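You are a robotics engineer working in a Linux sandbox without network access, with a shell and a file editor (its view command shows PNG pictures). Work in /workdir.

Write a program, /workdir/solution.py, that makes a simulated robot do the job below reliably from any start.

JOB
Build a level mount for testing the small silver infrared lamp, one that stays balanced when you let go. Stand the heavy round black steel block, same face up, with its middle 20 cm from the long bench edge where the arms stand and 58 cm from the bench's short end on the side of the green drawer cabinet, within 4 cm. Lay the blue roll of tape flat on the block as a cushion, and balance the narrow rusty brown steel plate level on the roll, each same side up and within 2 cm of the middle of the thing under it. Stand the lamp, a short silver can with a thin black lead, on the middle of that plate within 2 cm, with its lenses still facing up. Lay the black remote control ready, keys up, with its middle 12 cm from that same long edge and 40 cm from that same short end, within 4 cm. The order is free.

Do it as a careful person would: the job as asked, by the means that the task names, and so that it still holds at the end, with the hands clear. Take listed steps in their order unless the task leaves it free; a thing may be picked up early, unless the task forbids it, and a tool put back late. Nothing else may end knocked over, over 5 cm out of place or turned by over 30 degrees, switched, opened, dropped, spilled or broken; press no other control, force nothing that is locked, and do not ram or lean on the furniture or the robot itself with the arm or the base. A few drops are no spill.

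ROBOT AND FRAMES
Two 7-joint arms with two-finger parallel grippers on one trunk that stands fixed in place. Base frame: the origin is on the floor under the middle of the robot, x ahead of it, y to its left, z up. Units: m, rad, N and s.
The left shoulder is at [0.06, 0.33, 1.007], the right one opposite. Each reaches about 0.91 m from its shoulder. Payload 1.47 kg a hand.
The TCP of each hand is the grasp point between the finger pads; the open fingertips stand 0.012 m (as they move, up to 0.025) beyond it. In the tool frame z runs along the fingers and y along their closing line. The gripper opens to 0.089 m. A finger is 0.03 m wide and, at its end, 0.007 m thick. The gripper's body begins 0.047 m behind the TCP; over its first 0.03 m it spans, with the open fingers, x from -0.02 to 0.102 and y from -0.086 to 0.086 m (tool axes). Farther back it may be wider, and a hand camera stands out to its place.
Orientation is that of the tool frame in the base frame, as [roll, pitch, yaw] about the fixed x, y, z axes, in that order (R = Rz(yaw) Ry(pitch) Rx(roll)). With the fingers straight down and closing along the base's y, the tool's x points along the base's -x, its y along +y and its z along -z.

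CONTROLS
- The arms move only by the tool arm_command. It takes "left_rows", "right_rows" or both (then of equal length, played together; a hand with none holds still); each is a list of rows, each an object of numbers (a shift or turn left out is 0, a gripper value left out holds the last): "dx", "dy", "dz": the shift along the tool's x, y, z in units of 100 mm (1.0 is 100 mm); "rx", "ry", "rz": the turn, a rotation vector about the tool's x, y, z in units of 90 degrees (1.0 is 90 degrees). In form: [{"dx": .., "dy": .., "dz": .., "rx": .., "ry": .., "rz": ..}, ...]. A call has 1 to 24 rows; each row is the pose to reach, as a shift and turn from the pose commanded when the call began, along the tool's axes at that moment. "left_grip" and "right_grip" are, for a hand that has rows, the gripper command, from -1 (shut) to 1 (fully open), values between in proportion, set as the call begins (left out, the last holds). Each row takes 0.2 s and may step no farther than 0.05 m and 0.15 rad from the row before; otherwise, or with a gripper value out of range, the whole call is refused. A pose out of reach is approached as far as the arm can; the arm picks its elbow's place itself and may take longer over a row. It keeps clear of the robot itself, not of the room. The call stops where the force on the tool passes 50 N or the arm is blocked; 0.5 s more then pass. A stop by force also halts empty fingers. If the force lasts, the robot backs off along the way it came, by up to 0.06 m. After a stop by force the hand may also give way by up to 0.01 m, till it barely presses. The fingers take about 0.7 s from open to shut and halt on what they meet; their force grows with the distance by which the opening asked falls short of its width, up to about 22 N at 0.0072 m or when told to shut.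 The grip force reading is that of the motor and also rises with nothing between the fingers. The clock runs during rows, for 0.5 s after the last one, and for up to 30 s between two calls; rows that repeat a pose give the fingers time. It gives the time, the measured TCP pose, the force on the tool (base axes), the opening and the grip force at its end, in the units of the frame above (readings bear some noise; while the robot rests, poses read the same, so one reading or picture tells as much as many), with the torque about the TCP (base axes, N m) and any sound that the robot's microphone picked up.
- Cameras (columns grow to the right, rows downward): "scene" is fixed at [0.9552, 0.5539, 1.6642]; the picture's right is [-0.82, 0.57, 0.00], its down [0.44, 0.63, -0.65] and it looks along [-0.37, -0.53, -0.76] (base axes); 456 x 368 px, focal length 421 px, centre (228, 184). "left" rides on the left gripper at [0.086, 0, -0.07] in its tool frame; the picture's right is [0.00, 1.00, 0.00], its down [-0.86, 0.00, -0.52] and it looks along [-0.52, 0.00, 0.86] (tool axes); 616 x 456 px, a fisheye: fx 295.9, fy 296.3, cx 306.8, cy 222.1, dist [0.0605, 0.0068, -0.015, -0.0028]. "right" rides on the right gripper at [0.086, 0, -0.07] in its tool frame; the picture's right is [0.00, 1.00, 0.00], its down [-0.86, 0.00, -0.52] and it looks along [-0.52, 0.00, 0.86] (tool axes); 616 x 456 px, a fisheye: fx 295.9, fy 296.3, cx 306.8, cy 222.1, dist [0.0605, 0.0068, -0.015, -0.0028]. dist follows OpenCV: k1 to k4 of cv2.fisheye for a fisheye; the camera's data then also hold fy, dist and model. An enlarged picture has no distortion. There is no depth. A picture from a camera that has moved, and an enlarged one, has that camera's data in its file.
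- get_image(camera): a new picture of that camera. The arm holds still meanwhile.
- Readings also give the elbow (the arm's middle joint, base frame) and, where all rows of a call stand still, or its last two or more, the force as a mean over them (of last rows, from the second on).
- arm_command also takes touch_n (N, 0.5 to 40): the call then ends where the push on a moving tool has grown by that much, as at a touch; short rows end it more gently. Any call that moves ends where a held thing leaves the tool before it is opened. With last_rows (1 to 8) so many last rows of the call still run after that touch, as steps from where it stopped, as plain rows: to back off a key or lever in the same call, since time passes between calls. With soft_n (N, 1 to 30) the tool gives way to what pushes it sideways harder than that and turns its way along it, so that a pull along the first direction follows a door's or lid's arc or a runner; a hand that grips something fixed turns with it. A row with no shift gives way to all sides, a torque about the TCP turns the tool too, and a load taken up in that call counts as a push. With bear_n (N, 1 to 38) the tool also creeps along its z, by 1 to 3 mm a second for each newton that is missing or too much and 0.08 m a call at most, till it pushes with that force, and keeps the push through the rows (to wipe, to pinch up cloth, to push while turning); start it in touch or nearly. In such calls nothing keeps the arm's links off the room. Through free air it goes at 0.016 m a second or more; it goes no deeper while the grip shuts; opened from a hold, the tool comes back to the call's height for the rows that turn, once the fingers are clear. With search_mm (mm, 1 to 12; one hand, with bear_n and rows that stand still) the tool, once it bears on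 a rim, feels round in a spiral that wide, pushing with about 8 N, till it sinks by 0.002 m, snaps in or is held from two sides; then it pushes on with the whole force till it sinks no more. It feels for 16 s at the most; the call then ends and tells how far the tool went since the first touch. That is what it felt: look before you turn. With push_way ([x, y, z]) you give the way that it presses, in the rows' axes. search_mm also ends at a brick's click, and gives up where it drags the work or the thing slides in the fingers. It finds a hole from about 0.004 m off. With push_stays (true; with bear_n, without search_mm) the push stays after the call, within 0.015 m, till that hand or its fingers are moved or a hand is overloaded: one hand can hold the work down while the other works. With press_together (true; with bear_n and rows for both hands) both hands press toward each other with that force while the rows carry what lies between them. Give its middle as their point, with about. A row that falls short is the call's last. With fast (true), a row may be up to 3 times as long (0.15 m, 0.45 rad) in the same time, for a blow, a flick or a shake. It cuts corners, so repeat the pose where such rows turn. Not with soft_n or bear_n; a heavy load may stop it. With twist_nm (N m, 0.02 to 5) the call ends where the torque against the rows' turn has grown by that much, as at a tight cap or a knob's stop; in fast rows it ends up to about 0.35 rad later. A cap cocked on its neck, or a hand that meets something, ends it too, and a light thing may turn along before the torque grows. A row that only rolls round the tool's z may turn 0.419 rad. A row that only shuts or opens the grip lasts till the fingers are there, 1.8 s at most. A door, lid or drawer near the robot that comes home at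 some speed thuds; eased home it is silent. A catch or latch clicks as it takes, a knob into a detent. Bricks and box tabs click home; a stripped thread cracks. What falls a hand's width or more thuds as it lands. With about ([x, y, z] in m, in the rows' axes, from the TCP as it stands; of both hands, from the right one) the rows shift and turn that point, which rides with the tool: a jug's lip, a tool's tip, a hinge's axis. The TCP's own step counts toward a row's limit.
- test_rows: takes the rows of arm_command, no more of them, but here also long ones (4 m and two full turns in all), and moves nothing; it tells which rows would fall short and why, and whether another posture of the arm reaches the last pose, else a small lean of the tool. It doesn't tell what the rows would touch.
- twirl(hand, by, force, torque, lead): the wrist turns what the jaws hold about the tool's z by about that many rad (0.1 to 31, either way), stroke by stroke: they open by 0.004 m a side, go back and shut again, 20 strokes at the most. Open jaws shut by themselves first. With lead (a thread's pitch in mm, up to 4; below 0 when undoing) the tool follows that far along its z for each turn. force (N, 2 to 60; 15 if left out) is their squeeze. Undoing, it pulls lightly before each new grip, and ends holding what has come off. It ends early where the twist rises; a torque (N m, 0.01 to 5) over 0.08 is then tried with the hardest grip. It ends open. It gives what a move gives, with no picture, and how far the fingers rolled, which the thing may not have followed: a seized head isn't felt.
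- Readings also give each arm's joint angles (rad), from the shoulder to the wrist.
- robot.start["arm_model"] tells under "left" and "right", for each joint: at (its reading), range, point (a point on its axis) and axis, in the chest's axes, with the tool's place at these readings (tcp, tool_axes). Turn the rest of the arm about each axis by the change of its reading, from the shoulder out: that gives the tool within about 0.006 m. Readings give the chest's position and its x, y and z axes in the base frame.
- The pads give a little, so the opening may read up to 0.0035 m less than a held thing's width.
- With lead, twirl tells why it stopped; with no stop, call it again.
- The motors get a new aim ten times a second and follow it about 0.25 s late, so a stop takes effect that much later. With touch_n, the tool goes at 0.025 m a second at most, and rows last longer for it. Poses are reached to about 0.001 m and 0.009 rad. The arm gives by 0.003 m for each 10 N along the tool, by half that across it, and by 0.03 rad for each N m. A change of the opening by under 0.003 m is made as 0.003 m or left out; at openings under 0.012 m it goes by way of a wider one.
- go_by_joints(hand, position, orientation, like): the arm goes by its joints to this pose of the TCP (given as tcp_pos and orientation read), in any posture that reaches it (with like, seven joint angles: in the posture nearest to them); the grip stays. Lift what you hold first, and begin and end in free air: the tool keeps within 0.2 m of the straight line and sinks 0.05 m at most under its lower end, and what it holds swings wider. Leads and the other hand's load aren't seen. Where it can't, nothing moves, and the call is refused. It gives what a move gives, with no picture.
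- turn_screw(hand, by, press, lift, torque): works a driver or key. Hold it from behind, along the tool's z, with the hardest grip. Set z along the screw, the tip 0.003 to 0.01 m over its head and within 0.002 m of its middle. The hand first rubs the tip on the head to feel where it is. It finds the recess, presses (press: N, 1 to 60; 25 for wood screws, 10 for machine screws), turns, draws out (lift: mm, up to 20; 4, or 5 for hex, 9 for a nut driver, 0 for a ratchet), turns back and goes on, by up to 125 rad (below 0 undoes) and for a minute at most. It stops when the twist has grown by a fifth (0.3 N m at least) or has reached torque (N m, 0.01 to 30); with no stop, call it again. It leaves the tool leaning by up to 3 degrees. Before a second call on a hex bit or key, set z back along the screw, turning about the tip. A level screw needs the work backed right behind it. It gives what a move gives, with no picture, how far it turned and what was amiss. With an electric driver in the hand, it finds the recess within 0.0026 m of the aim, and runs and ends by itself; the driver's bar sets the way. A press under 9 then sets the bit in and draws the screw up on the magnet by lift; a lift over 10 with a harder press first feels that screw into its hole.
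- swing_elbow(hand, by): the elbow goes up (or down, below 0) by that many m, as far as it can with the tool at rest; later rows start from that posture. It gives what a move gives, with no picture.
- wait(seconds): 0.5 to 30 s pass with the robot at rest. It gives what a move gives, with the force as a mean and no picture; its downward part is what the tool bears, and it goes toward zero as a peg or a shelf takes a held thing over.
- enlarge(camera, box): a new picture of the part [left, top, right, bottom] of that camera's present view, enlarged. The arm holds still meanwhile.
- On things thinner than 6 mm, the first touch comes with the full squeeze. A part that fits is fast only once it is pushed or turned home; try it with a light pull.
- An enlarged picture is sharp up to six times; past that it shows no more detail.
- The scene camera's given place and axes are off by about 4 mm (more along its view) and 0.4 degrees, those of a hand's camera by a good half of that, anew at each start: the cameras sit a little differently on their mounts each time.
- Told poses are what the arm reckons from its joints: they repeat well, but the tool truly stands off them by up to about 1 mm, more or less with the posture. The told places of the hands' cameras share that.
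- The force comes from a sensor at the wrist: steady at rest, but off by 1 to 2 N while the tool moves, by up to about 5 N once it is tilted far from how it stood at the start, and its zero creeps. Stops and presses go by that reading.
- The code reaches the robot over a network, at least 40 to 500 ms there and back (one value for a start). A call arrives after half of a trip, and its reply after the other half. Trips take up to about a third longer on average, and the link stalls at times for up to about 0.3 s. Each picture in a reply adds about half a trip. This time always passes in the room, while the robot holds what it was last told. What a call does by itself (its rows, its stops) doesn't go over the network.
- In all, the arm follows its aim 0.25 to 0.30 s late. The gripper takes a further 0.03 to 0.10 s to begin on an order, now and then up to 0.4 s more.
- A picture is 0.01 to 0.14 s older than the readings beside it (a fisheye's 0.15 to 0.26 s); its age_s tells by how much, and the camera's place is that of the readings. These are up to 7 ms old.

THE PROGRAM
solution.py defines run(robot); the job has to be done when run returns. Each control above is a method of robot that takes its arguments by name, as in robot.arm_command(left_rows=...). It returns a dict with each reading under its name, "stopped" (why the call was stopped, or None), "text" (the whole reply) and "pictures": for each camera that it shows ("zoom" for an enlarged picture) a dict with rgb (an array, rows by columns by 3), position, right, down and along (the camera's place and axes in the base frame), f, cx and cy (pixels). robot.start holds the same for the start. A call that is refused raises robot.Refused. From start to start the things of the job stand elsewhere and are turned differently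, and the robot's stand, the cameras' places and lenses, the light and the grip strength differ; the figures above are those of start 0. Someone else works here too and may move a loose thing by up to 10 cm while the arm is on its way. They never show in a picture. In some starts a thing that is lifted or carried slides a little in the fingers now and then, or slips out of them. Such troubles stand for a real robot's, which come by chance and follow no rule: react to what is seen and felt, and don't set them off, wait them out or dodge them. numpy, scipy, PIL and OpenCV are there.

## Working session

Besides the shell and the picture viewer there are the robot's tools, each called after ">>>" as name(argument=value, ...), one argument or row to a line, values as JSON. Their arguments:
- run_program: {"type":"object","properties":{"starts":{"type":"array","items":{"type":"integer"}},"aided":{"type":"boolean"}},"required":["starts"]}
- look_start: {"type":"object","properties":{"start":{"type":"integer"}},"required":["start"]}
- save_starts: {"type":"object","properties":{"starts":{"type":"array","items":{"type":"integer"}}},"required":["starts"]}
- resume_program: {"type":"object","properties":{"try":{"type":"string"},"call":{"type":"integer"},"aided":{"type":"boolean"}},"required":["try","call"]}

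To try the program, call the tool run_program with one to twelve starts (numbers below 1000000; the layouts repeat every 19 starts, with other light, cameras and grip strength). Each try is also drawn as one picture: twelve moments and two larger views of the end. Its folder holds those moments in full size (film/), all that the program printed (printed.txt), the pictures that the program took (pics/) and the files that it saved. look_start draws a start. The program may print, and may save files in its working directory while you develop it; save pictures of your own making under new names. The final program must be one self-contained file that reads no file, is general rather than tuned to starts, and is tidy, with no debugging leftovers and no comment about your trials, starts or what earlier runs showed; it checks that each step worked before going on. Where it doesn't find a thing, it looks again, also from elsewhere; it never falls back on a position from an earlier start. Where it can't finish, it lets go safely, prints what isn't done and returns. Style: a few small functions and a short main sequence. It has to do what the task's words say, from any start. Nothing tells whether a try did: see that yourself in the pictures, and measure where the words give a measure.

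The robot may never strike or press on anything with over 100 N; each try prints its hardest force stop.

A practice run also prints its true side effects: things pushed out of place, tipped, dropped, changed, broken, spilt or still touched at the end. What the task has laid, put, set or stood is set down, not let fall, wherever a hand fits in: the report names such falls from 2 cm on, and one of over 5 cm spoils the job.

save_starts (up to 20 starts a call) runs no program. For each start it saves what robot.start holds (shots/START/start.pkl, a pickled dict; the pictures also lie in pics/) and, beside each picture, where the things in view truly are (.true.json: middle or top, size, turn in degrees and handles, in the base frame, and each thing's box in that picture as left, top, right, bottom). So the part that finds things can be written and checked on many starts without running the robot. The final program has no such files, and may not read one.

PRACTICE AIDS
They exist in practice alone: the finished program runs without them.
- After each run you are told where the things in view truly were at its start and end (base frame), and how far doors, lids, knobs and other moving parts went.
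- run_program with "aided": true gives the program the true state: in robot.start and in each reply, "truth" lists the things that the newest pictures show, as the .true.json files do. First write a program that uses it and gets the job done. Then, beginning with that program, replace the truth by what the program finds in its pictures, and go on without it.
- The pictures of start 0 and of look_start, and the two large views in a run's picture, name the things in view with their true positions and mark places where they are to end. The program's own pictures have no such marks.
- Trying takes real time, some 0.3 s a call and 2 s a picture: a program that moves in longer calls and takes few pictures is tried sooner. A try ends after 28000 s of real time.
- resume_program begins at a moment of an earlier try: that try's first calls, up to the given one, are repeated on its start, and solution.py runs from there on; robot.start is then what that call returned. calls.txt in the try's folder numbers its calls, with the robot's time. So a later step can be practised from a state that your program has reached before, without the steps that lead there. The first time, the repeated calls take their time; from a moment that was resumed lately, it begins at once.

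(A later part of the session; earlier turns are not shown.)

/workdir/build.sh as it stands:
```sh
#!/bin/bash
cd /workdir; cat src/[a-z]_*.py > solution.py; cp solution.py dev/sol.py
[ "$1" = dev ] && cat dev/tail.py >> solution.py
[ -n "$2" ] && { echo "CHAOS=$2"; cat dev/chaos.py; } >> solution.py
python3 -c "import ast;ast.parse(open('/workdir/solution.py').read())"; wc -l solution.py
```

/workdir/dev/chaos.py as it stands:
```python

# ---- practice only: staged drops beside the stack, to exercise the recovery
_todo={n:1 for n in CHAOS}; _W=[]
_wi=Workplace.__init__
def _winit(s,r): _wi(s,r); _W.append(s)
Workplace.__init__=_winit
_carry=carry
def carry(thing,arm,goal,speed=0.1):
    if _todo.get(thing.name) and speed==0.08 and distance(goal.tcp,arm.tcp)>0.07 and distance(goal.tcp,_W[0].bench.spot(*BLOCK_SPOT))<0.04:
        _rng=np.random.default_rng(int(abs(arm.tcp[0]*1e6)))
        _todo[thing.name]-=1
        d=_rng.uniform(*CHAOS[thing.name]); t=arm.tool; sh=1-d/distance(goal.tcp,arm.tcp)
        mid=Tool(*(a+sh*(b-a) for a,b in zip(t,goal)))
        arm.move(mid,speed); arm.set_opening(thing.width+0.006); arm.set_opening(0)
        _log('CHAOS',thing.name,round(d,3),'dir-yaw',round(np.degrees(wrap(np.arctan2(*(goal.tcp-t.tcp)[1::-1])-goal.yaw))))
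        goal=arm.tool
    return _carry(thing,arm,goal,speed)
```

```bash
cd /workdir && cat src/d_*.py src/e_*.py src/f_*.py
```

```text
def camera_offset(picture, tcp, axes):
    """How far to the side of its given place a hand camera sits, from the symmetry of the open fingers."""
    y, z = np.meshgrid(np.arange(-0.1, 0.1001, 0.0005), np.arange(-0.03, 0.012, 0.001))
    pixels = project(picture, tcp + np.dstack([0 * y, y, z]) @ axes.T).astype(np.float32)
    light = cv2.remap(View(picture).layers[..., 0], pixels, None, cv2.INTER_LINEAR)
    edges = np.tanh(np.gradient(cv2.GaussianBlur(light, (0, 0), 1.0), axis=1) / 0.15)
    shifts = np.arange(-50, 51)
    mirrored = [-(edges * np.roll(edges[:, ::-1], shift, axis=1)).sum() for shift in shifts]
    return -shifts[np.argmax(mirrored)] * 0.00025


class Bench:
    """The bench's corner, with unit vectors away from the long edge and along it from the short end."""

    def __init__(self, corner, inward):
        self.corner, self.inward, self.along = corner, inward, np.array([-inward[1], inward[0]])

    def spot(self, from_edge, from_end):
        return self.corner + from_edge * self.inward + from_end * self.along

    def measure(self, xy):
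        return (xy - self.corner) @ self.inward, (xy - self.corner) @ self.along


def trim_points(view):
    """Places where the teal strip along the bench's edge meets the pale sheet, and which way the sheet lies."""
    xy = grid((0.45, 0.0), 1.0, 0.003)
    light, blue, green, seen = view.at(xy, BENCH_Z)
    teal = seen & (green > 0.3) & (blue > 0.45) & (blue < 1.1 + green * 0.6)
    sheet = seen & (light > -0.75) & (abs(green) < 0.15) & (abs(blue) < 0.4)
    kernel = np.ones((5, 5), np.uint8)
    border = cv2.dilate(teal.astype(np.uint8), kernel) & cv2.dilate(sheet.astype(np.uint8), kernel)
    return xy[border > 0]


def fit_long_edge(views):
    """The long edge, with the corner put at the farthest point of it that is seen to the right."""
    points = np.vstack([trim_points(view) for view in views])
    bins = np.arange(0.1, 0.9, 0.004)
    angles = np.radians(np.arange(-80, 80, 0.5))
    votes = cv2.blur(np.float32([np.histogram(points @ heading(a), bins)[0] for a in angles]), (3, 1))
    i, k = np.unravel_index(votes.argmax(), votes.shape)
    inward, reach = heading(angles[i]), bins[k] + 0.002
    for _ in range(3):
        near = points[abs(points @ inward - reach) < 0.012]
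        if len(near) < 150:
            return None
        normal = np.linalg.eigh(np.cov(near.T))[1][:, 0]
        inward = normal * np.sign(normal @ inward)
        reach = near.mean(0) @ inward
    bench = Bench((reach - TRIM) * inward, inward)
    return Bench(bench.spot(0, np.sort(bench.measure(near)[1])[10]), inward)


def fit_short_end(view, bench):
    """The bench with its corner where the sheet gives way to the floor, or None if the view doesn't show that."""
    along = np.arange(-0.25, 0.25, 0.002)
    across = np.arange(0.025, 0.2, 0.003)
    light, _, _, seen = view.at(bench.spot(across[:, None, None], along[:, None]), BENCH_Z)
    sharp = np.roll(light, -3, 1) - np.roll(light, 3, 1)
    wide = cv2.blur(light, (21, 1))
    step = np.minimum(sharp, np.roll(wide, -12, 1) - np.roll(wide, 12, 1)).clip(0, 0.5)
    score = (step * cv2.erode(seen.astype(np.uint8), np.ones((1, 9)))).mean(0)
    score[:23] = score[-23:] = 0
    if score.max() < 0.2:
        return None
    end = along[np.nonzero(score > 0.9 * score.max())[0]]
    return Bench(bench.spot(0, end[end < end[0] + 0.012].mean()), bench.inward)


# ---------------------------------------------------------------- the arms

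Tool = namedtuple("Tool", "tcp yaw lean")   # the fingers close level; the camera is on the side of yaw


def tool_axes(yaw, lean):
    """Fingers down, then leaned toward yaw about their closing line."""
    return Rotation.from_euler("ZY", [yaw, -lean]).as_matrix() @ np.diag([1.0, -1.0, -1.0])


def raised(tool, by):
    return tool._replace(tcp=tool.tcp + by * UP)


def fingertip(opening):
    """How far the fingertips stand beyond the TCP; their links swing forward as they shut."""
    return np.sqrt(0.055 ** 2 - (opening / 2 - 0.009) ** 2) - 0.030


def hand_parts(opening):
    """Boxes of points in the tool frame: fingers, knuckles, body, the box behind it and the camera."""
    half, tip = opening / 2, fingertip(opening)
    boxes = [((-0.015, 0.015), (side * half, side * (half + 0.012)), (tip - 0.045, tip)) for side in (-1, 1)]
    boxes += [((-0.012, 0.012), (side * half, side * (half + 0.041)), (-0.07, tip - 0.045)) for side in (-1, 1)]
    boxes += [((-0.03, 0.03), (-0.06, 0.06), (-0.15, -0.047)), ((-0.06, -0.03), (-0.03, 0.03), (-0.11, -0.078)),
              ((0.07, 0.105), (-0.02, 0.02), (-0.095, -0.06))]
    return [np.array(list(product(*(np.linspace(*span, 4) for span in box)))) for box in boxes]


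def gripping(thing, xy, base, yaw, lean, offset=0.0):
    """The tool's pose with its pads on the thing's sides, offset from the middle along yaw."""
    tip = fingertip(thing.width)
    tcp = xy + (offset - (tip - 0.012) * np.sin(lean)) * heading(yaw)
    return Tool(np.append(tcp, base + thing.tips + tip * np.cos(lean) + 0.015 * np.sin(lean)), yaw, lean)


class Arm:
    def __init__(self, robot, side):
        self.robot, self.side, self.reading, self.shut = robot, side, robot.start, False
        self.shoulder = np.array([0.06, 0.33 if side == "left" else -0.33, 1.007])
        outward = 0.5 * np.sign(self.shoulder[1])
        self.rest = Tool(self.shoulder + np.append(0.3 * heading(outward), 0.17), outward, 0.2)
        self.camera_offset = camera_offset(robot.start["pictures"][side], self.tcp, self.axes)

    @property
    def tcp(self):
        return np.array(self.reading[self.side + "_tcp_pos"])

    @property
    def axes(self):
        return Rotation.from_euler("xyz", self.reading[self.side + "_orientation"]).as_matrix()

    @property
    def opening(self):
        return self.reading[self.side + "_grip_width"]

    @property
    def parked(self):
        return np.linalg.norm(self.tcp - self.rest.tcp) < 0.02

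    @property
    def twisted(self):
        """Whether the upper arm has wound up or the wrist has flipped over, which costs reach."""
        joints = self.reading[self.side + "_joint angles"]
        return abs(joints[2]) > 1.2 or joints[5] < 0

    @property
    def tool(self):
        axes = self.axes
        yaw = self.unwound(np.arctan2(axes[0, 1], -axes[1, 1]), self.tcp)
        return Tool(self.tcp, yaw, np.arcsin(axes[2, 0]))

    def bearing(self, xy):
        return np.arctan2(xy[1] - self.shoulder[1], xy[0] - self.shoulder[0])

    def unwound(self, yaw, xy):
        return self.bearing(xy) + wrap(yaw - self.bearing(xy))

    def stretch(self, tool):
        """From the shoulder to the wrist joint, which is 0.247 m behind the TCP and 0.076 m off its axis."""
        fingers = np.append(np.sin(tool.lean) * heading(tool.yaw), -np.cos(tool.lean))
        to_wrist = tool.tcp - 0.247 * fingers - self.shoulder
        return np.hypot(to_wrist @ fingers, np.linalg.norm(np.cross(to_wrist, fingers)) - 0.076)

    def forearm(self, tool):
        """Places on the bench that lie under the wrist and the forearm."""
        wrist = tool.tcp[:2] - 0.247 * np.sin(tool.lean) * heading(tool.yaw)
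        return wrist - np.outer((0, 0.08, 0.16), heading(self.bearing(wrist)))

    def reaches(self, *tools):
        return all(0.17 < self.stretch(tool) < 0.637 and abs(tool.yaw - self.bearing(tool.tcp)) < 2.1 for tool in tools)

    def command(self, rows, **options):
        try:
            self.reading = self.robot.arm_command(**{self.side + "_rows": rows}, **options)
        except self.robot.Refused as refusal:
            raise Trouble(f"a move was refused ({refusal})") from refusal
        return self.reading["stopped"]

    def move(self, goal, speed=0.2, **options):
        """Goes straight to the goal; returns why it stopped short, or None."""
        while True:
            start, axes = self.tool, self.axes
            turn = np.hypot(goal.yaw - start.yaw, goal.lean - start.lean)
            count = int(max(np.linalg.norm(goal.tcp - start.tcp) / (0.2 * speed), turn / min(0.12, speed))) + 1
            rows = []
            for share in np.arange(1, min(count, 24) + 1) / count:
                tcp, yaw, lean = (a + share * (b - a) for a, b in zip(start, goal))
                rotation = Rotation.from_matrix(axes.T @ tool_axes(yaw, lean)).as_rotvec()
                step = np.append((tcp - start.tcp) @ axes / 0.1, rotation / (np.pi / 2))
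                rows.append(dict(zip(("dx", "dy", "dz", "rx", "ry", "rz"), step.tolist())))
            stopped = self.command(rows, **options)
            if stopped or count <= 24:
                return stopped
            if np.linalg.norm(self.tcp - start.tcp) + abs(self.tool.yaw - start.yaw) < 0.005:
                return "the arm gets no farther"

    def go(self, goal, speed=0.2):
        """A move through free air that has to arrive."""
        stopped = self.move(goal, speed)
        if not stopped and np.linalg.norm(self.tcp - goal.tcp) > 0.003:
            stopped = self.move(goal, speed)
        if stopped or np.linalg.norm(self.tcp - goal.tcp) > 0.02:
            raise Trouble(f"the {self.side} arm didn't arrive ({stopped or 'out of reach'})")

    def within_reach(self, tool):
        """The pose, drawn toward the shoulder as far as it must be."""
        while self.stretch(tool) > 0.63:
            tool = tool._replace(tcp=tool.tcp - np.append(0.004 * heading(self.bearing(tool.tcp)), 0))
        return tool

    def rise(self, z):
        """Straight up to that height, as far as the arm reaches."""
        if self.tcp[2] < z - 0.005:
            tool = self.tool
            self.move(self.within_reach(raised(tool, z - tool.tcp[2])), 0.12)

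    def travel(self, goal):
        """Up, across and down, over whatever stands on the bench."""
        self.rise(TRAVEL_Z)
        for lean in (0.6, 1.0, 1.4):
            if self.twisted:
                self.move(Tool(self.shoulder + (0.45, 0.0, 0.2), 0.0, lean))
                self.unfold()
        if goal.tcp[2] < TRAVEL_Z - 0.005:
            self.go(self.within_reach(raised(goal, TRAVEL_Z - goal.tcp[2])))
        self.go(goal)

    def set_opening(self, opening):
        self.command([{}] * 3, **{self.side + "_grip": float(np.clip(2 * opening / OPEN - 1, -1, 1))})
        self.shut = opening == 0

    def spans(self, thing):
        return -0.005 < self.opening - thing.width < 0.004

    def holds(self, thing):
        return self.shut and self.spans(thing)

    def let_go(self):
        """Lowers whatever the fingers still hold till it is borne, and opens them."""
        if self.shut:
            self.set_opening(0)      # empty fingers take a moment to meet
        if self.shut and self.opening > 0.005:
            self.move(raised(self.tool, BENCH_Z - self.tcp[2]), 0.02, touch_n=3)
            self.set_opening(self.opening + 0.02)

    def park(self):
        self.let_go()
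        if not self.parked:
            self.travel(self.rest)

    def unfold(self):
        """Takes up the posture with the elbow up and the hand camera facing outward."""
        angles = Rotation.from_matrix(tool_axes(self.rest.yaw, self.rest.lean)).as_euler("xyz")
        try:
            self.reading = self.robot.go_by_joints(
                hand=self.side, position=self.rest.tcp.tolist(), orientation=angles.tolist(),
                like=[0.0, -0.7, 0.0, 2.1, 0.0, 1.6, 0.0])
        except self.robot.Refused:
            self.go(self.rest)

    def view(self):
        picture = dict(self.robot.get_image(camera=self.side)["pictures"][self.side])
        picture["position"] = picture["position"] + self.camera_offset * self.axes[:, 1]
        return View(picture, [self.tcp + part @ self.axes.T for part in hand_parts(self.opening)[:4]])

    def look_down(self, xy, z):
        """A view from straight above that place, with the camera at height z."""
        yaw = self.bearing(xy)
        lean = np.interp(distance(xy, self.shoulder), (0.35, 0.55, 0.78, 0.88), (0.25, 0.5, 0.55, 0.8))
        if self.opening < OPEN - 0.005:
            self.rise(TRAVEL_Z)
            self.set_opening(OPEN)
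        self.travel(self.within_reach(Tool(np.append(xy, z) - tool_axes(yaw, lean) @ CAMERA, yaw, lean)))
        return self.view()


# ---------------------------------------------------------------- planning a grip

Grip = namedtuple("Grip", "arm yaw lean offset end_yaw")
CELL = 0.002      # the spacing of the maps of the bench


def find_devices(views, bench):
    """The places that are covered by big, dark grey things between the short end and the block's spot."""
    xy = bench.spot(np.arange(0.01, 0.49, CELL)[:, None, None], np.arange(0.02, BLOCK_SPOT[1], CELL)[:, None])
    covered = np.zeros(xy.shape[:2], bool)
    for view in views:
        light, blue, _, seen = view.at(xy, BENCH_Z)
        grey = (seen & (light < -0.85) & ((blue > 0) | (light < -1.3))).astype(np.uint8)
        blobs = cv2.connectedComponentsWithStats(cv2.morphologyEx(grey, cv2.MORPH_OPEN, np.ones((5, 5))))[2][1:]
        for left, top, columns, rows, cells in blobs:
            covered[top:top + rows, left:left + columns] |= cells * CELL ** 2 > 0.01
    return KDTree(xy[covered])


class Clutter:
    """Rough heights over the bench around a place: what is dark in a view, the devices and the known things."""

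    def __init__(self, view, middle, devices, others, own):
        self.xy = grid(middle, 0.26, CELL)
        light, _, _, seen = view.at(self.xy, BENCH_Z + 0.01)
        light[~seen] = 0
        thin = cv2.morphologyEx(light, cv2.MORPH_BLACKHAT, np.ones((5, 5))) > 0.6
        dark = (thin | (light < -1.3)).astype(np.uint8)
        dark[self.covered(*own, 0.005)] = 0
        solid = cv2.morphologyEx(dark, cv2.MORPH_OPEN, np.ones((5, 5)))
        self.from_device = devices.query(self.xy, distance_upper_bound=0.12)[0]
        self.height = np.maximum(0.02 * dark + 0.019 * solid, 0.05 * (self.from_device < 0.006))
        for thing, pose in others:
            top = pose.base + thing.height - BENCH_Z
            self.height = np.maximum(self.height, top * self.covered(thing, pose, 0.002))
        self.room = cv2.distanceTransform((self.height == 0).astype(np.uint8), cv2.DIST_L2, 5) * CELL
        self.seen, self.leads, self.devices = seen, thin & (dark > solid), devices

    def covered(self, thing, pose, margin):
        offsets = self.xy - pose.xy
        if thing.length == thing.width:
            return self.away_from(pose.xy) < thing.width / 2 + margin
        return ((abs(offsets @ heading(pose.yaw)) < thing.length / 2 + margin)
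                & (abs(offsets @ heading(pose.yaw + np.pi / 2)) < thing.width / 2 + margin))

    def overlap(self, tool, points):
        """How deep the points of the hand would be in the clutter, summed."""
        points = tool.tcp + points @ tool_axes(tool.yaw, tool.lean).T
        cells = np.clip(np.rint((points[:, :2] - self.xy[0, 0]) / CELL).astype(int), 0, len(self.xy) - 1)
        return (BENCH_Z + self.height[cells[:, 0], cells[:, 1]] - points[:, 2]).clip(0, 0.02).sum()

    def overhang(self, places):
        """How far these places reach over the devices, which may be tall, summed."""
        return (0.02 - self.devices.query(places, distance_upper_bound=0.02)[0]).clip(0).sum()

    def free_spot(self, near, room, allowed):
        """An allowed place close to near that has that much room, or the most there is; and the room it has."""
        cost = self.away_from(near) + 10 * (room - self.room).clip(0) + 10 * ~(allowed & self.seen)
        cell = np.unravel_index(cost.argmin(), cost.shape)
        return Pose(self.xy[cell], 0.0, BENCH_Z), self.room[cell]

    def away_from(self, xy):
        return np.linalg.norm(self.xy - xy, axis=2)


def wide_open(thing):
    return min(OPEN, thing.width + (0.018 if thing is REMOTE else 0.024))


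def hand_points(thing):
    """Points of the open hand, with some play."""
    hand = np.vstack(hand_parts(wide_open(thing)))
    points = [hand + (0, 0.004, 0), hand - (0, 0.004, 0)]
    if thing is TAPE:      # a lead that the shutting fingertips brush would toss the light roll
        sweep = np.arange(thing.width / 2, wide_open(thing) / 2 + 0.014, 0.004)
        points += list(product(np.arange(-0.022, 0.023, 0.002), np.append(sweep, -sweep), [fingertip(thing.width)]))
    return np.vstack(points)


def plan_grip(arms, thing, pose, end, lift, clutter, end_clutter, failed):
    """The best hand and pose to take the thing and to set it down at end, carried with its foot at lift."""
    points = hand_points(thing)
    around = np.radians(np.arange(0, 360, 10))
    yaws = pose.yaw + np.arange(0, 2 * np.pi, thing.period) if thing.period else around
    offsets = np.linspace(-0.048, 0.048, 9) if thing.length > thing.width else [0.0]
    turn_cost = 1.0 if thing is LAMP else 0.1
    options = []
    for arm, lean, offset in product(arms, np.radians(np.arange(0, 61, 5)), offsets):
        def costs(place, yaws, clutter):
            for yaw in arm.unwound(yaws, place.xy):
                tool = gripping(thing, place.xy, place.base, yaw, lean, offset)
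                if arm.reaches(tool, raised(tool, max(lift - place.base, 0.05))):
                    yield yaw, (0.25 * (yaw - arm.bearing(place.xy)) ** 2 + 15 * max(arm.stretch(tool) - 0.58, 0)
                                + 8 * clutter.overlap(tool, points) + 150 * clutter.overhang(arm.forearm(tool)))

        starts = list(costs(pose, yaws, clutter))
        ends = list(costs(end, np.append(yaws, around), end_clutter)) if starts else []
        for (yaw, cost), (end_yaw, end_cost) in product(starts, ends):
            tried = sum(abs(wrap(yaw - old.yaw, np.pi)) < 0.4 and abs(offset - old.offset) < 0.005 for old in failed)
            cost += end_cost + 1.5 * lean + 800 * offset ** 2 + turn_cost * abs(end_yaw - yaw) + 2 * tried
            options.append((cost, Grip(arm, yaw, lean, offset, end_yaw)))
    if not options:
        raise Trouble(f"no hand reaches both the {thing.name} and its place")
    return min(options, key=lambda option: option[0])[1]
```

```bash
cd /workdir && cat src/g_*.py; awk 'length>120' src/*.py; cat dev/tail.py dev/sum.py
```

```text
# ---------------------------------------------------------------- keeping track of the things

STACK = [BLOCK, TAPE, PLATE, LAMP]
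UNDER = {upper.name: lower for lower, upper in zip(STACK, STACK[1:])}
SPOTS = {BLOCK.name: BLOCK_SPOT, REMOTE.name: REMOTE_SPOT}
ORDER = [BLOCK, TAPE, PLATE, REMOTE, LAMP]


def level(thing):
    """The height of the thing's foot once it is in place."""
    under = UNDER.get(thing.name)
    return level(under) + under.height if under else BENCH_Z


def find(thing, views, near, radius, bases, strictness=1.0):
    """The thing's pose, in the best of these views and at the likeliest of these heights, or None."""
    fits = [match(thing, view, near, radius, base) for view in views for base in bases]
    score, pose = max(fits, key=lambda fit: fit[0])
    return pose if score > strictness * thing.sure else None


class Workplace:
    """The two arms, the bench and what has been seen on it."""

    def __init__(self, robot):
        self.robot = robot
        self.arms = [Arm(robot, "left"), Arm(robot, "right")]
        self.bench = self.devices = None
        self.poses = {}      # where each thing was last seen
        self.views = {}      # the view from above of each thing seen since anything was last touched

    def use(self, arm):
        for other in self.arms:
            if other is not arm:
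                other.park()
        return arm

    def look_down(self, xy, height):
        arm = min(self.arms, key=lambda arm: distance(xy, arm.shoulder) + 0.08 * arm.parked)
        return self.use(arm).look_down(xy, BENCH_Z + height)

    def find_bench(self):
        """Follows the long edge to the short end on the robot's right, where the drawer cabinet stands."""
        views = [View(picture) for picture in self.robot.start["pictures"].values()]
        for attempt in range(5):
            rough = fit_long_edge(views)
            place = rough.spot(0.1 + 0.03 * attempt, 0.14) if rough else np.array([0.5, 0.3 * (-1) ** attempt])
            views.append(self.look_down(place, 0.42))
            rough = fit_long_edge(views)
            self.bench = rough and fit_short_end(views[-1], rough)
            if self.bench:
                return views[-1]
        raise GaveUp("the bench's corner wasn't found")

    def survey(self):
        """Finds the bench, looks over its middle, refines its long edge and notes the things seen."""
        for arm in self.arms:
            arm.unfold()
        end_view = self.find_bench()
        views = [self.look_down(self.bench.spot(0.2, along), 0.38) for along in (0.45, 0.75)]
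        rough = fit_long_edge(views + [end_view])
        self.bench = rough and fit_short_end(end_view, rough) or self.bench
        self.devices = find_devices([end_view, views[0]], self.bench)
        for thing in ORDER:
            self.note(thing, find(thing, views, self.bench.spot(0.25, 0.6), 0.36, [BENCH_Z], 0.8))

    def note(self, thing, pose):
        if pose:
            self.poses[thing.name] = pose

    def look_at(self, thing, xy):
        """Looks for the thing around that place, and again from over it if it isn't right below."""
        for _ in range(3):
            near_stack = distance(xy, self.bench.spot(*BLOCK_SPOT)) < 0.12
            view = self.look_down(xy, near_stack * (level(thing) - BENCH_Z) + thing.height + 0.235)
            half_hidden = thing is BLOCK and find(thing, [view], xy, 0.008, [BENCH_Z], 0.7)
            pose = half_hidden or find(thing, [view], xy, 0.16, {BENCH_Z, level(thing)})
            if not pose:
                return False
            if distance(pose.xy, xy) < 0.04:
                self.poses[thing.name], self.views[thing.name] = pose, view
                return True
            xy = pose.xy
        return False

    def locate(self, thing):
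        """Finds the thing where it was last seen, else by searching the bench."""
        last = self.poses.get(thing.name)
        if thing.name in self.views or (last and self.look_at(thing, last.xy)):
            return self.poses[thing.name]
        self.note(thing, last and last._replace(base=BENCH_Z))
        places = [self.bench.spot(*spot) for spot in product((0.15, 0.33), (0.42, 0.62, 0.82))]
        for place in sorted(places, key=lambda place: distance(place, last.xy) if last else 0):
            pose = find(thing, [self.look_down(place, 0.36)], place, 0.3, {BENCH_Z, level(thing)}, 0.8)
            if pose and self.look_at(thing, pose.xy):
                return self.poses[thing.name]
        raise Trouble(f"the {thing.name} wasn't found")

    def apart(self, thing, other):
        """The distance between the middles of two things as they were last seen."""
        if thing.name not in self.poses or other.name not in self.poses:
            return np.inf
        return distance(self.poses[thing.name].xy, self.poses[other.name].xy)

    def in_place(self, thing, within=0.016):
        """Whether the thing was last seen that close to the middle of its support, or on its spot."""
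        pose, under = self.poses.get(thing.name), UNDER.get(thing.name)
        if not pose or pose.base != level(thing):
            return False
        if under:
            return self.apart(thing, under) < within and self.in_place(under)
        return distance(pose.xy, self.bench.spot(*SPOTS[thing.name])) < 0.028

    def others(self, thing):
        return [(other, self.poses[other.name]) for other in ORDER if other is not thing and other.name in self.poses]

    def clutter(self, view, middle, thing):
        return Clutter(view, middle, self.devices, self.others(thing), (thing, self.poses[thing.name]))

    def meets_lead(self, thing, margin):
        """Whether a lead is seen to come that close to the thing's rim."""
        pose = self.locate(thing)
        clutter = self.clutter(self.views[thing.name], pose.xy, thing)
        return clutter.leads[clutter.covered(thing, pose, margin)].any()


# ---------------------------------------------------------------- moving a thing

def confirm(thing, arm, pose):
    """The thing's middle as the hand at it sees it."""
    view = arm.view()
    for base in (pose.base, pose.base + 0.007):      # it may lie on a lead
        seen = find(thing, [view], pose.xy, 0.04, [base], 0.7)
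        if seen and distance(seen.xy, pose.xy) < 0.013:
            return seen.xy
    raise Trouble(f"the {thing.name} is no longer where it was")


def take(thing, grip, pose):
    """Feels down around the thing and grips it."""
    arm = grip.arm
    arm.rise(TRAVEL_Z)
    arm.set_opening(wide_open(thing))
    tool = gripping(thing, pose.xy, pose.base, grip.yaw, grip.lean, grip.offset)
    arm.travel(arm.within_reach(raised(tool, max(thing.height - thing.tips + 0.025, 0.055))))
    pose = pose._replace(xy=(pose.xy + confirm(thing, arm, pose)) / 2)
    tool = gripping(thing, pose.xy, pose.base, grip.yaw, grip.lean, grip.offset)
    arm.move(raised(tool, thing.height - thing.tips + 0.015), 0.025, touch_n=6)
    arm.move(tool, 0.02, touch_n=6)
    if arm.tcp[2] - tool.tcp[2] > 0.002:
        arm.move(tool, 0.008, touch_n=6)
    confirm(thing, arm, pose)
    if arm.tcp[2] - tool.tcp[2] > min(0.4 * thing.height, 0.01):
        raise BadGrip(f"a finger met something beside the {thing.name}")
    for opening in (thing.width - 0.007, 0):      # a thing that tips between the fingers isn't forced over
        arm.set_opening(opening)
        if not arm.spans(thing):
            arm.set_opening(wide_open(thing))
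            raise BadGrip(f"the fingers didn't close on the sides of the {thing.name}")
    return tool


def check_hold(thing, arm):
    if not arm.holds(thing):
        raise Slip(f"the {thing.name} slipped out of the fingers")


def carry(thing, arm, goal, speed=0.1):
    stopped = arm.move(goal, speed)
    check_hold(thing, arm)
    if stopped or np.linalg.norm(arm.tcp - goal.tcp) > 0.015:
        raise Trouble(f"carrying the {thing.name} fell short ({stopped or 'out of reach'})")


def set_down(thing, grip, end):
    """Carries the thing over end, lowers it till it is borne, lets go and draws the hand away upward."""
    arm = grip.arm
    tool = gripping(thing, end.xy, end.base, grip.end_yaw, grip.lean, grip.offset)
    carry(thing, arm, raised(tool, arm.tcp[2] - tool.tcp[2]), 0.08)
    touched = arm.move(raised(tool, min(0.016, arm.tcp[2] - tool.tcp[2])), 0.02, touch_n=4)
    if not touched and arm.holds(thing):
        arm.move(raised(tool, -0.012), 0.007, touch_n=3)
    for _ in range(4):
        height = arm.tcp[2]
        if height - tool.tcp[2] < 0.003 or not arm.holds(thing):
            break
        arm.move(raised(tool, -0.004), 0.007, touch_n=4)
        if height - arm.tcp[2] < 0.001:
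            break
    check_hold(thing, arm)
    if arm.tcp[2] - tool.tcp[2] < -0.01:
        raise Trouble(f"nothing bears the {thing.name}")
    arm.set_opening(wide_open(thing))
    arm.move(arm.within_reach(raised(arm.tool, thing.height - thing.tips + 0.035)), 0.06)


def find_support(thing, grip, end):
    """Carries the thing up beside its support, and returns the support's pose as the hand's camera sees it."""
    arm, under = grip.arm, UNDER[thing.name]
    side = np.sign(heading(grip.end_yaw + np.pi / 2) @ (arm.tcp[:2] - end.xy))
    for turn in (1.95 * side, np.pi, -1.95 * side):
        tool = gripping(thing, end.xy + 0.1 * heading(grip.end_yaw + turn), end.base, grip.end_yaw, grip.lean)
        carry(thing, arm, arm.within_reach(raised(tool, arm.tcp[2] - tool.tcp[2])))
        seen = find(under, [arm.view()], end.xy, 0.03, [level(under)])
        if seen:
            return seen
    raise Trouble(f"the {under.name} is no longer where it was")


def skirt_block(work, thing, grip, end):
    """Carries the thing round the block, on the side away from the devices, if the straight way passes close."""
    arm, middle = grip.arm, work.poses[BLOCK.name].xy
    length = distance(arm.tcp, end.xy)
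    ahead = (end.xy - arm.tcp[:2]) / max(length, 0.001)
    across = np.array([-ahead[1], ahead[0]])
    across *= np.sign(across @ (work.bench.along - work.bench.inward))
    offset = arm.tcp[:2] - middle
    if 0.03 < -offset @ ahead < length - 0.03 and -0.04 < offset @ across < 0.1:
        beside = Tool(np.append(middle + 0.125 * across, arm.tcp[2]), (grip.yaw + grip.end_yaw) / 2, grip.lean)
        carry(thing, arm, arm.within_reach(beside))


def carry_height(work, thing, pose, end):
    """The height of the thing's foot on its way: just over the known things along it, and loose leads."""
    path = np.linspace(pose.xy, end.xy, 30)
    tops = [seen.base + other.height for other, seen in work.others(thing)
            if np.linalg.norm(path - seen.xy, axis=1).min() < (thing.length + other.length) / 2 + 0.02]
    return max(BENCH_Z + 0.03, pose.base, end.base, *tops) + 0.015


def sink_when_clear(work, thing, grip, end):
    """Carries the thing on till nothing tall lies ahead, and lowers it there."""
    arm, lowest = grip.arm, carry_height(work, thing, end, end)
    tool = gripping(thing, end.xy, lowest, grip.end_yaw, grip.lean, grip.offset)
    if arm.tcp[2] > tool.tcp[2] + 0.01:
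        back = next(back for back in np.linspace(arm.tcp[:2] - tool.tcp[:2], 0, 16)
                    if carry_height(work, thing, end._replace(xy=end.xy + back), end) <= lowest)
        for z in (arm.tcp[2], tool.tcp[2]):
            carry(thing, arm, arm.within_reach(tool._replace(tcp=np.append(tool.tcp[:2] + back, z))))


def transfer(work, thing, end, end_view, bad_grips, lift=None):
    """Takes the thing to end with its foot at the height lift. After trouble on the way it is put back."""
    pose = work.locate(thing)
    lift = lift or carry_height(work, thing, pose, end)
    grip = plan_grip(work.arms, thing, pose, end, lift, work.clutter(work.views[thing.name], pose.xy, thing),
                     work.clutter(end_view, end.xy, thing), bad_grips)
    if end.base > BENCH_Z and abs(grip.offset) > 0.02:      # held by its end it may droop
        return set_aside(work, thing, bad_grips)
    arm = work.use(grip.arm)
    work.views.clear()
    try:
        lifted = raised(take(thing, grip, pose), lift - pose.base)
        carry(thing, arm, lifted, 0.06)
        if end.base > pose.base:
            support = find_support(thing, grip, end)
            work.note(UNDER[thing.name], support)
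            end = end._replace(xy=support.xy)
        elif thing is not BLOCK and end.base == BENCH_Z and BLOCK.name in work.poses:
            skirt_block(work, thing, grip, end)
            sink_when_clear(work, thing, grip, end)
        set_down(thing, grip, end)
        work.note(thing, end)
    except Trouble as trouble:
        if isinstance(trouble, BadGrip):
            bad_grips.append(grip)
        elif isinstance(trouble, Slip):
            work.note(thing, Pose(arm.tcp[:2], 0.0, BENCH_Z))
        elif arm.holds(thing):
            arm.rise(lifted.tcp[2])
            set_down(thing, grip._replace(end_yaw=grip.yaw), pose)
        raise


def set_aside(work, thing, bad_grips, least=0.04):
    """Moves the thing by at least that much to a free part of the bench, away from the block's spot."""
    pose, middle = work.locate(thing), work.bench.spot(0.2, 0.5)
    view = work.look_down(middle, 0.36)
    clutter = work.clutter(view, middle, thing)
    across, along = work.bench.measure(clutter.xy)
    allowed = (across > 0.06) & (across < 0.25) & (along > 0.3) & (clutter.from_device > 0.1)
    allowed &= (clutter.away_from(work.bench.spot(*BLOCK_SPOT)) > 0.12) & (clutter.away_from(pose.xy) > least)
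    end, room = clutter.free_spot(pose.xy, thing.length / 2 + 0.03, allowed)
    if room < thing.width / 2 + 0.005:
        raise Trouble(f"there is no room to set the {thing.name} aside")
    transfer(work, thing, end, view, bad_grips)


# ---------------------------------------------------------------- the job

def clear_spot(work, thing):
    """A free place for the thing close to its spot, and the view of it. Things of the job are moved off it."""
    spot = work.bench.spot(*SPOTS[thing.name])
    for _ in ORDER:
        view = work.look_down(spot, 0.3)
        for other in ORDER[1:]:
            work.note(other, other is not thing and find(other, [view], spot, 0.12, [BENCH_Z]))
        clutter = work.clutter(view, spot, thing)
        end, room = clutter.free_spot(spot, thing.length / 2 + 0.012, clutter.away_from(spot) < 0.02)
        in_way = [other for other, seen in work.others(thing) if other is not BLOCK and seen.base == BENCH_Z
                  and clutter.covered(other, seen, thing.length / 2 + 0.004)[clutter.away_from(end.xy) < 0.001].any()]
        if not in_way:
            return end, view
        set_aside(work, in_way[0], [])
    raise Trouble(f"the spot for the {thing.name} isn't free")


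def free_leaning(work):
    """Slides the block out from under whatever has fallen against it, which then comes to lie flat."""
    if work.look_at(TAPE, work.poses[BLOCK.name].xy) and work.in_place(TAPE, 0.025):
        set_aside(work, TAPE, [])
    pose = work.locate(BLOCK)
    view = work.views[BLOCK.name]
    for thing in (TAPE, PLATE):
        work.note(thing, find(thing, [view], pose.xy, 0.09, [BENCH_Z + 0.02], 0.4))
    clutter = work.clutter(view, pose.xy, BLOCK)
    end, _ = clutter.free_spot(pose.xy, 0.08, abs(clutter.away_from(pose.xy) - 0.07) < 0.005)
    transfer(work, BLOCK, end, view, [], lift=BENCH_Z + 0.003)


def bring(work, thing, bad_grips):
    """One go at bringing the thing to its place, once what bears it is in place."""
    under = UNDER.get(thing.name)
    if not under:
        transfer(work, thing, *clear_spot(work, thing), bad_grips)
    elif work.poses[thing.name].base == BENCH_Z:
        put(work, under)
        transfer(work, thing, Pose(work.poses[under.name].xy, 0.0, level(thing)), work.views[under.name], bad_grips)
    elif work.in_place(thing, 0.03):
        transfer(work, thing, Pose(work.poses[under.name].xy, 0.0, level(thing)), work.views[thing.name], bad_grips)
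    else:
        set_aside(work, thing, bad_grips)


def put(work, thing):
    """Goes on till the thing is seen in its place. One that fell onto its spot is set down properly."""
    bad_grips, setbacks, fell = [], 0, False
    for attempt in range(12):
        try:
            if setbacks in (2, 5) and (thing is TAPE or thing is PLATE) and work.apart(thing, BLOCK) < 0.09:
                setbacks += 1
                free_leaning(work)
            work.locate(thing)
            if work.in_place(thing, 0.009 if attempt < 4 else 0.016) and not fell:
                return
            bring(work, thing, bad_grips)
            fell = False
        except Trouble as trouble:
            fell |= isinstance(trouble, Slip) and thing.name in SPOTS
            setbacks += not isinstance(trouble, Slip)
            recover(work, trouble)
    raise GaveUp(f"the {thing.name} couldn't be brought to its place")


def take_off_leads(work):
    """Sets the light roll aside while it lies on a lead, which would toss it or cling to it."""
    bad_grips, moves = [], 0
    for _ in range(6):
        try:
            if moves == 2 or not work.meets_lead(TAPE, 0.008 if moves else 0.012):
                return
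            set_aside(work, TAPE, bad_grips, least=0.1)
            moves += 1
        except Trouble as trouble:
            recover(work, trouble)


def clear_block(work):
    """Feels for a lead on the block, where it would tilt the roll, and lays it back toward the devices."""
    inward, along = work.bench.inward, work.bench.along
    for facing in (along, inward):
        if not work.meets_lead(BLOCK, 0.008):
            return
        middle = work.poses[BLOCK.name].xy
        arm = work.use(min(work.arms, key=lambda arm: distance(middle, arm.shoulder)))
        yaw = arm.bearing(middle) + wrap(np.arctan2(facing[1], facing[0]) - arm.bearing(middle), np.pi)
        pinch, aside = (Tool(np.append(xy, level(TAPE) + fingertip(0) + 0.001), yaw, 0.0)
                        for xy in (middle, middle + 0.06 * inward - 0.08 * along))
        work.views.clear()
        arm.travel(raised(pinch, 0.02))
        arm.move(pinch, 0.02, touch_n=4)
        arm.set_opening(0.012)
        arm.set_opening(0)
        if arm.opening > 0.001:
            for tool in (raised(pinch, 0.015), raised(aside, 0.015), raised(aside, -0.02)):
                arm.move(arm.within_reach(tool), 0.02, touch_n=4)
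        arm.set_opening(0.03)


def recover(work, trouble):
    print("Trying again:", trouble)
    work.views.clear()
    for arm in work.arms:
        arm.let_go()


def done(step, *arguments):
    """Runs a step and tells whether it came to its end."""
    try:
        step(*arguments)
    except (Trouble, GaveUp) as reason:
        print("Giving up a step:", reason)
        return False
    return True


def run(robot):
    work = Workplace(robot)
    if done(work.survey):
        done(take_off_leads, work)
        if done(put, work, BLOCK):
            done(clear_block, work)
        for thing in ORDER + [REMOTE]:      # the remote is looked at once more at the end
            if thing.name not in UNDER or work.in_place(UNDER[thing.name]):
                done(put, work, thing)
    for arm in work.arms:
        done(arm.park)
    missing = [thing.name for thing in ORDER if not work.in_place(thing)]
    print("Not in place: " + ", ".join(missing) if missing else "Everything is in place.")


# ================= development logging =================
import pickle as _pk, time as _tm, traceback as _tb
_L=open('log.txt','w'); _PICS=[]; _TR={}; _T0=[0]
_NM={'steel block':'round steel block','roll of tape':'insulating tape','steel plate':'rusty steel plate','remote control':'remote control','infrared lamp':'infrared lamp'}
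def _log(*a): print(f'{_T0[0]:.1f}',*a,file=_L,flush=True)
def _note(r):
    for t in r.get('truth') or []:
        if t['name'] in _NM.values():
            o=_TR.get(t['name']); _TR[t['name']]=t
def _f(x,n=3): return np.round(x,n).tolist()
_cmd=Arm.command
def _command(s,rows,**o):
    st=_cmd(s,rows,**o); r=s.reading; k=s.side; _T0[0]=r['time']; _note(r)
    _log('  ',k[0],len(rows),o or '',_f(s.tcp,4),'F',r[k+'_wrist_force'],'w',r[k+'_grip_width'],'q',_f(r[k+'_joint angles'],1),'ez',round(r[k+'_elbow'][2],2),st or '',[(a,b) for a,b in r.items() if 'sound' in a or 'heard' in a or 'micro' in a] or '')
    if st: _log('TEXT',[l for l in r['text'].split('\n') if not l.startswith(('left_','right_','chest','time','truth'))])
    return st
Arm.command=_command
_vi=View.__init__
def _view(s,p,parts=()):
    _vi(s,p,parts); s.n=len(_PICS); _PICS.append((p,parts,dict(_TR)))
View.__init__=_view
_m=match
def match(th,v,near,radius,base):
    sc,p=_m(th,v,near,radius,base); t=_TR.get(_NM[th.name])
    _log('match',v.n,th.name,'r',radius,'base',round(base,3),'score',round(sc,2),p and (_f(p.xy),round(np.degrees(p.yaw))), t and p and ('err',_f(1000*(p.xy-t['centre'][:2]),0),'z',t['foot_top_z'][0],'tilt',t['tilt']))
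    return sc,p
_pg=plan_grip
def plan_grip(arms,th,pose,end,lift,c1,c2,failed):
    t=_tm.time(); g=_pg(arms,th,pose,end,lift,c1,c2,failed)
    _log('PLAN',th.name,g.arm.side,'yaw/lean/end',_f(np.degrees([g.yaw,g.lean,g.end_yaw]),0),'off',g.offset,'lift',round(lift,3),'end',_f(end.xy),'cpu',round(_tm.time()-t,1))
    return g
_print=print
def print(*a,**k):
    if k or not str(a[0]).startswith('Trying'): _print(*a,**k)
    if not k: _print(f'{_T0[0]:.1f} SAY',*a,file=_L,flush=True)
_run=run
def run(robot):
    class R:
        def __getattr__(s,n):
            a=getattr(robot,n)
            if n in('get_image','enlarge'):
                def g(**k):
                    r=a(**k); _note(r); return r
                return g
            return a
    if len(robot.start.get('pictures') or {})<3:  # resumed
        R.start={**robot.start,'pictures':{c:robot.get_image(camera=c)['pictures'][c] for c in ('scene','left','right')}}
    _note(robot.start)
    try: _run(R())
    finally:
        _print('tilts',[t['tilt'] for t in _TR.values()])
        _pk.dump(_PICS,open('views.pkl','wb'))
import sys,re,numpy as np
for d in sys.argv[1:]:
    L=open(d+'/log.txt').read().replace("'","").split('\n'); out=[]
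    for l in L:
        t=l.split(' ')[0]
        if ' PLAN ' in l:
            m=re.search(r"PLAN (.*?) (left|right) yaw/lean/end \[(.*?)\] off (\S+)",l); out.append(f"{m[1].split()[-1]}:{m[2][0]}{m[3].replace('.0','').replace(', ','/')}"+(f"o{float(m[4]):.3f}" if abs(float(m[4]))>1e-4 else ''))
        elif ' SAY ' in l and 'Everything' not in l: out.append(f"<{t} {l.split('SAY ')[1].replace('Trying again: the ','')[:60]}>")
        elif 'leant' in l: out.append(f"<{t} LEANT>")
        elif 'heard' in l and 'TEXT' not in l: out.append(f"<{t} {re.search('heard, (.*?)[)]',l)[1]}>")
    T='\n'.join(L); q=np.array([eval(m) for m in re.findall(r" q (\[.*?\])",T)]); F=np.array([eval(m) for m in re.findall(r" F (\[.*?\])",T)]); ez=min(map(float,re.findall(r" ez (\S+)",T)))
    print(d[5:],' '.join(out),f"| q6min {q[:,5].min()} ez {ez} Fxy {np.abs(F[:,:2]).max()} Fz {F[:,2].max()}")
```

```bash
cd /workdir && ./build.sh dev
```

```text
1019 solution.py
```

>>> run_program(
  starts=[9,1,198],
  aided=true,
)

```text
start 9: the program ran to its end; ended at 294 s after 165 calls; force stops 0; side effects: none; picture: runs/041_start9/film.png
truly, at the start (base frame, m): round steel block middle [0.804, -0.055, 0.881], turned 78.0 degrees; test area top [0.51, -0.08, 0.86], turned -90.0 degrees; insulating tape middle [0.67, -0.165, 0.869], turned -18.0 degrees; rusty steel plate middle [0.584, -0.22, 0.863], turned -90.0 degrees; infrared lamp middle [0.618, 0.277, 0.895], turned -90.0 degrees; remote control middle [0.697, 0.212, 0.866], turned -90.0 degrees; extension jack middle [0.436, 0.143, 0.866], turned 173.0 degrees; camera stand middle [0.448, 0.244, 0.893], turned to -0.0 degrees (shut 0.0, open 70.0); extension plug middle [0.481, 0.115, 0.865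], turned -14.0 degrees; pink power jack middle [0.386, 0.251, 0.866], turned -169.0 degrees; black power lead middle [0.414, 0.256, 0.869]; coupler's grey jack middle [0.513, -0.35, 0.867], turned 90.0 degrees; wing nut middle [0.475, 0.239, 0.873], turned to -0.0 degrees (shut 0.0, open 90.0); black video lead middle [0.414, 0.262, 0.868]; camera B2 video jack middle [0.387, 0.265, 0.867], turned 180.0 degrees; marker pen middle [0.428, -0.41, 0.869], turned -87.0 degrees
truly, at the end (base frame, m): round steel block middle [0.577, 0.03, 0.877], turned 78.0 degrees; test area top [0.51, -0.08, 0.86], turned -90.0 degrees; insulating tape middle [0.578, 0.028, 0.903], turned -47.0 degrees; rusty steel plate middle [0.578, 0.028, 0.916], turned -121.0 degrees; infrared lamp middle [0.573, 0.023, 0.953], turned -90.0 degrees; remote control middle [0.499, -0.151, 0.866], turned -130.0 degrees; white terminal plug middle [0.466, 0.544, 0.889], turned 123.0 degrees; big hank's outer power plug middle [0.47, 0.527, 0.887], turned 91.0 degrees; camera B1 video jack middle [0.44, 0.466, 0.867], turned 67.0 degrees; marker pen middle [0.428, -0.41, 0.869], turned -87.0 degrees; red power jack middle [0.447, 0.478, 0.867], turned 142.0 degrees; camera stand middle [0.467, 0.369, 0.891], turned to 4.6 degrees (shut 0.0, open 70.0); wing nut middle [0.496, 0.362, 0.91], turned to 0.0 degrees (shut 0.0, open 90.0); big hank's outer white video plug middle [0.487, 0.544, 0.89], turned 75.0 degrees; thin white lead middle [0.506, 0.513, 0.892]; small hook middle [0.409, 0.626, 0.886], turned -90.0 degrees
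truly, parts that move: camera stand turns from 0 (shut) to 70 (open) degrees: -0 at the start, -0 to 4.6 on the way, 4.6 at the end; wing nut turns from 0 (shut) to 90 (open) degrees: -0 at the start, -0 to -0 on the way, 0 at the end; recorder switch turns from -12 (shut) to 12 (open) degrees: -12 at the start, -12 to -12 on the way, -12 at the end; erase button slides from 0 (shut) to 2 (open) mm: -0 at the start, -0 to -0 on the way, -0 at the end; snapshot button slides from 0 (shut) to 2 (open) mm: -0 at the start, -0 to -0 on the way, -0 at the end; wing nut turns from 0 (shut) to 90 (open) degrees: -0 at the start, -0 to -0 on the way, -0 at the end; wing nut turns from 0 (shut) to 90 (open) degrees: 0 at the start, 0 to 0 on the way, 0 at the end; lamp bracket turns from 0 (shut) to 80 (open) degrees: 0 at the start, -0.6 to 0 on the way, -0.6 at the end
Everything is in place.
tilts [0, 0, 0, 1, 0]

start 1: the program ran to its end; ended at 280 s after 181 calls; force stops 0; side effects: none; picture: runs/041_start1/film.png
truly, at the start (base frame, m): round steel block middle [0.592, -0.536, 0.879], turned 48.0 degrees; test area top [0.375, -0.417, 0.86], turned -135.0 degrees; insulating tape middle [0.487, -0.565, 0.873], turned -83.0 degrees; rusty steel plate middle [0.405, -0.438, 0.863], turned -135.0 degrees; infrared lamp middle [0.703, -0.241, 0.895], turned -135.0 degrees; remote control middle [0.714, -0.343, 0.866], turned -135.0 degrees; test recorder plug middle [0.239, -0.85, 0.93], turned 135.0 degrees; video coupler lead middle [0.202, -0.676, 0.863]; coupler's green jack middle [0.136, -0.659, 0.867], turned -135.0 degrees; erase button middle [0.366, -0.684, 0.911], slid to -0.0 (shut 0.0, open 0.002); test recorder middle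 [0.382, -0.757, 0.962], turned 135.0 degrees; coupler's grey jack middle [0.186, -0.61, 0.867], turned 45.0 degrees; snapshot button middle [0.392, -0.71, 0.911], slid to -0.0 (shut 0.0, open 0.002); test recorder cord middle [0.269, -0.811, 0.871]; marker pen middle [0.084, -0.593, 0.869], turned -132.0 degrees; recorder switch middle [0.369, -0.642, 0.887], turned to -12.0 degrees (shut -12.0, open 12.0)
truly, at the end (base frame, m): round steel block middle [0.501, -0.385, 0.877], turned 47.0 degrees; test area top [0.375, -0.417, 0.86], turned -135.0 degrees; insulating tape middle [0.503, -0.385, 0.903], turned -84.0 degrees; rusty steel plate middle [0.502, -0.386, 0.916], turned -172.0 degrees; infrared lamp middle [0.501, -0.383, 0.953], turned -135.0 degrees; remote control middle [0.316, -0.457, 0.866], turned -129.0 degrees; blue enter key middle [0.316, -0.457, 0.873], slid to -0.0 (shut 0.0, open 0.001); lamp bracket middle [0.501, -0.383, 0.928], turned to -0.5 degrees (shut 0.0, open 80.0); recorder switch middle [0.369, -0.642, 0.887], turned to -12.0 degrees (shut -12.0, open 12.0); erase button middle [0.366, -0.684, 0.911], slid to -0.0 (shut 0.0, open 0.002); snapshot button middle [0.392, -0.71, 0.911], slid to -0.0 (shut 0.0, open 0.002); coupler's grey jack middle [0.186, -0.61, 0.867], turned 45.0 degrees; record button middle [0.417, -0.735, 0.911], slid to -0.0 (shut 0.0, open 0.002); test recorder middle [0.382, -0.757, 0.962], turned 135.0 degrees; video coupler lead middle [0.202, -0.676, 0.863]; black video test lead middle [0.542, -0.603, 0.874]
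truly, parts that move: erase button slides from 0 (shut) to 2 (open) mm: -0 at the start, -0 to -0 on the way, -0 at the end; snapshot button slides from 0 (shut) to 2 (open) mm: -0 at the start, -0 to -0 on the way, -0 at the end; recorder switch turns from -12 (shut) to 12 (open) degrees: -12 at the start, -12 to -12 on the way, -12 at the end; record button slides from 0 (shut) to 2 (open) mm: -0 at the start, -0 to -0 on the way, -0 at the end; camera stand turns from 0 (shut) to 70 (open) degrees: -0 at the start, -0 to -0 on the way, -0 at the end; wing nut turns from 0 (shut) to 90 (open) degrees: -0 at the start, -0 to -0 on the way, 0 at the end; lamp bracket turns from 0 (shut) to 80 (open) degrees: 0 at the start, -0.6 to 0 on the way, -0.5 at the end; blue down key slides from 0 (shut) to 1 (open) mm: -0 at the start, -0 to -0 on the way, -0 at the end
Everything is in place.
tilts [0, 0, 0, 1, 0]

start 198: the program ran to its end; ended at 422 s after 239 calls; force stops 0; side effects: rusty plate tipped; picture: runs/041_start198/film.png
truly, at the start (base frame, m): round steel block middle [0.657, -0.007, 0.881], turned -53.0 degrees; test area top [0.51, -0.08, 0.86], turned -90.0 degrees; insulating tape middle [0.744, -0.085, 0.875], turned -121.0 degrees; rusty steel plate middle [0.494, -0.152, 0.863], turned -90.0 degrees; infrared lamp middle [0.618, 0.277, 0.895], turned -90.0 degrees; remote control middle [0.697, 0.212, 0.866], turned -90.0 degrees; camera stand middle [0.448, 0.244, 0.893], turned to -0.0 degrees (shut 0.0, open 70.0); pink power jack middle [0.386, 0.251, 0.866], turned -169.0 degrees; extension jack middle [0.436, 0.143, 0.866], turned 173.0 degrees; camera B2 video jack middle [0.387, 0.265, 0.867], turned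 180.0 degrees; black power lead middle [0.414, 0.256, 0.869]; black video lead middle [0.414, 0.262, 0.868]; wing nut middle [0.475, 0.239, 0.873], turned to -0.0 degrees (shut 0.0, open 90.0); extension plug middle [0.481, 0.115, 0.865], turned -14.0 degrees; bullet camera middle [0.489, 0.285, 0.892], turned -104.0 degrees; black extension lead middle [0.497, 0.188, 0.863]
truly, at the end (base frame, m): round steel block middle [0.581, 0.032, 0.877], turned -53.0 degrees; test area top [0.51, -0.08, 0.86], turned -90.0 degrees; insulating tape middle [0.583, 0.03, 0.903], turned -139.0 degrees; rusty steel plate middle [0.585, 0.031, 0.916], turned -49.0 degrees; infrared lamp middle [0.584, 0.031, 0.953], turned -90.0 degrees; remote control middle [0.5, -0.148, 0.866], turned -130.0 degrees; white terminal plug middle [0.466, 0.544, 0.889], turned 123.0 degrees; big hank's outer power plug middle [0.47, 0.527, 0.887], turned 91.0 degrees; marker pen middle [0.428, -0.41, 0.869], turned -87.0 degrees; camera B1 video jack middle [0.44, 0.466, 0.867], turned 67.0 degrees; red power jack middle [0.447, 0.478, 0.867], turned 142.0 degrees; camera stand middle [0.467, 0.369, 0.891], turned to 4.6 degrees (shut 0.0, open 70.0); wing nut middle [0.496, 0.362, 0.91], turned to 0.0 degrees (shut 0.0, open 90.0); big hank's outer white video plug middle [0.487, 0.544, 0.89], turned 75.0 degrees; thin white lead middle [0.506, 0.513, 0.892]; small hook middle [0.409, 0.626, 0.886], turned -90.0 degrees
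truly, parts that move: camera stand turns from 0 (shut) to 70 (open) degrees: -0 at the start, -0 to 4.6 on the way, 4.6 at the end; wing nut turns from 0 (shut) to 90 (open) degrees: -0 at the start, -0 to -0 on the way, 0 at the end; recorder switch turns from -12 (shut) to 12 (open) degrees: -12 at the start, -12 to -12 on the way, -12 at the end; erase button slides from 0 (shut) to 2 (open) mm: -0 at the start, -0 to -0 on the way, -0 at the end; snapshot button slides from 0 (shut) to 2 (open) mm: -0 at the start, -0 to -0 on the way, -0 at the end; wing nut turns from 0 (shut) to 90 (open) degrees: -0 at the start, -0 to -0 on the way, -0 at the end; wing nut turns from 0 (shut) to 90 (open) degrees: 0 at the start, 0 to 0 on the way, 0 at the end; lamp bracket turns from 0 (shut) to 80 (open) degrees: 0 at the start, -0.5 to 0 on the way, -0.5 at the end
Everything is in place.
tilts [0, 0, 180, 1, 0]
```

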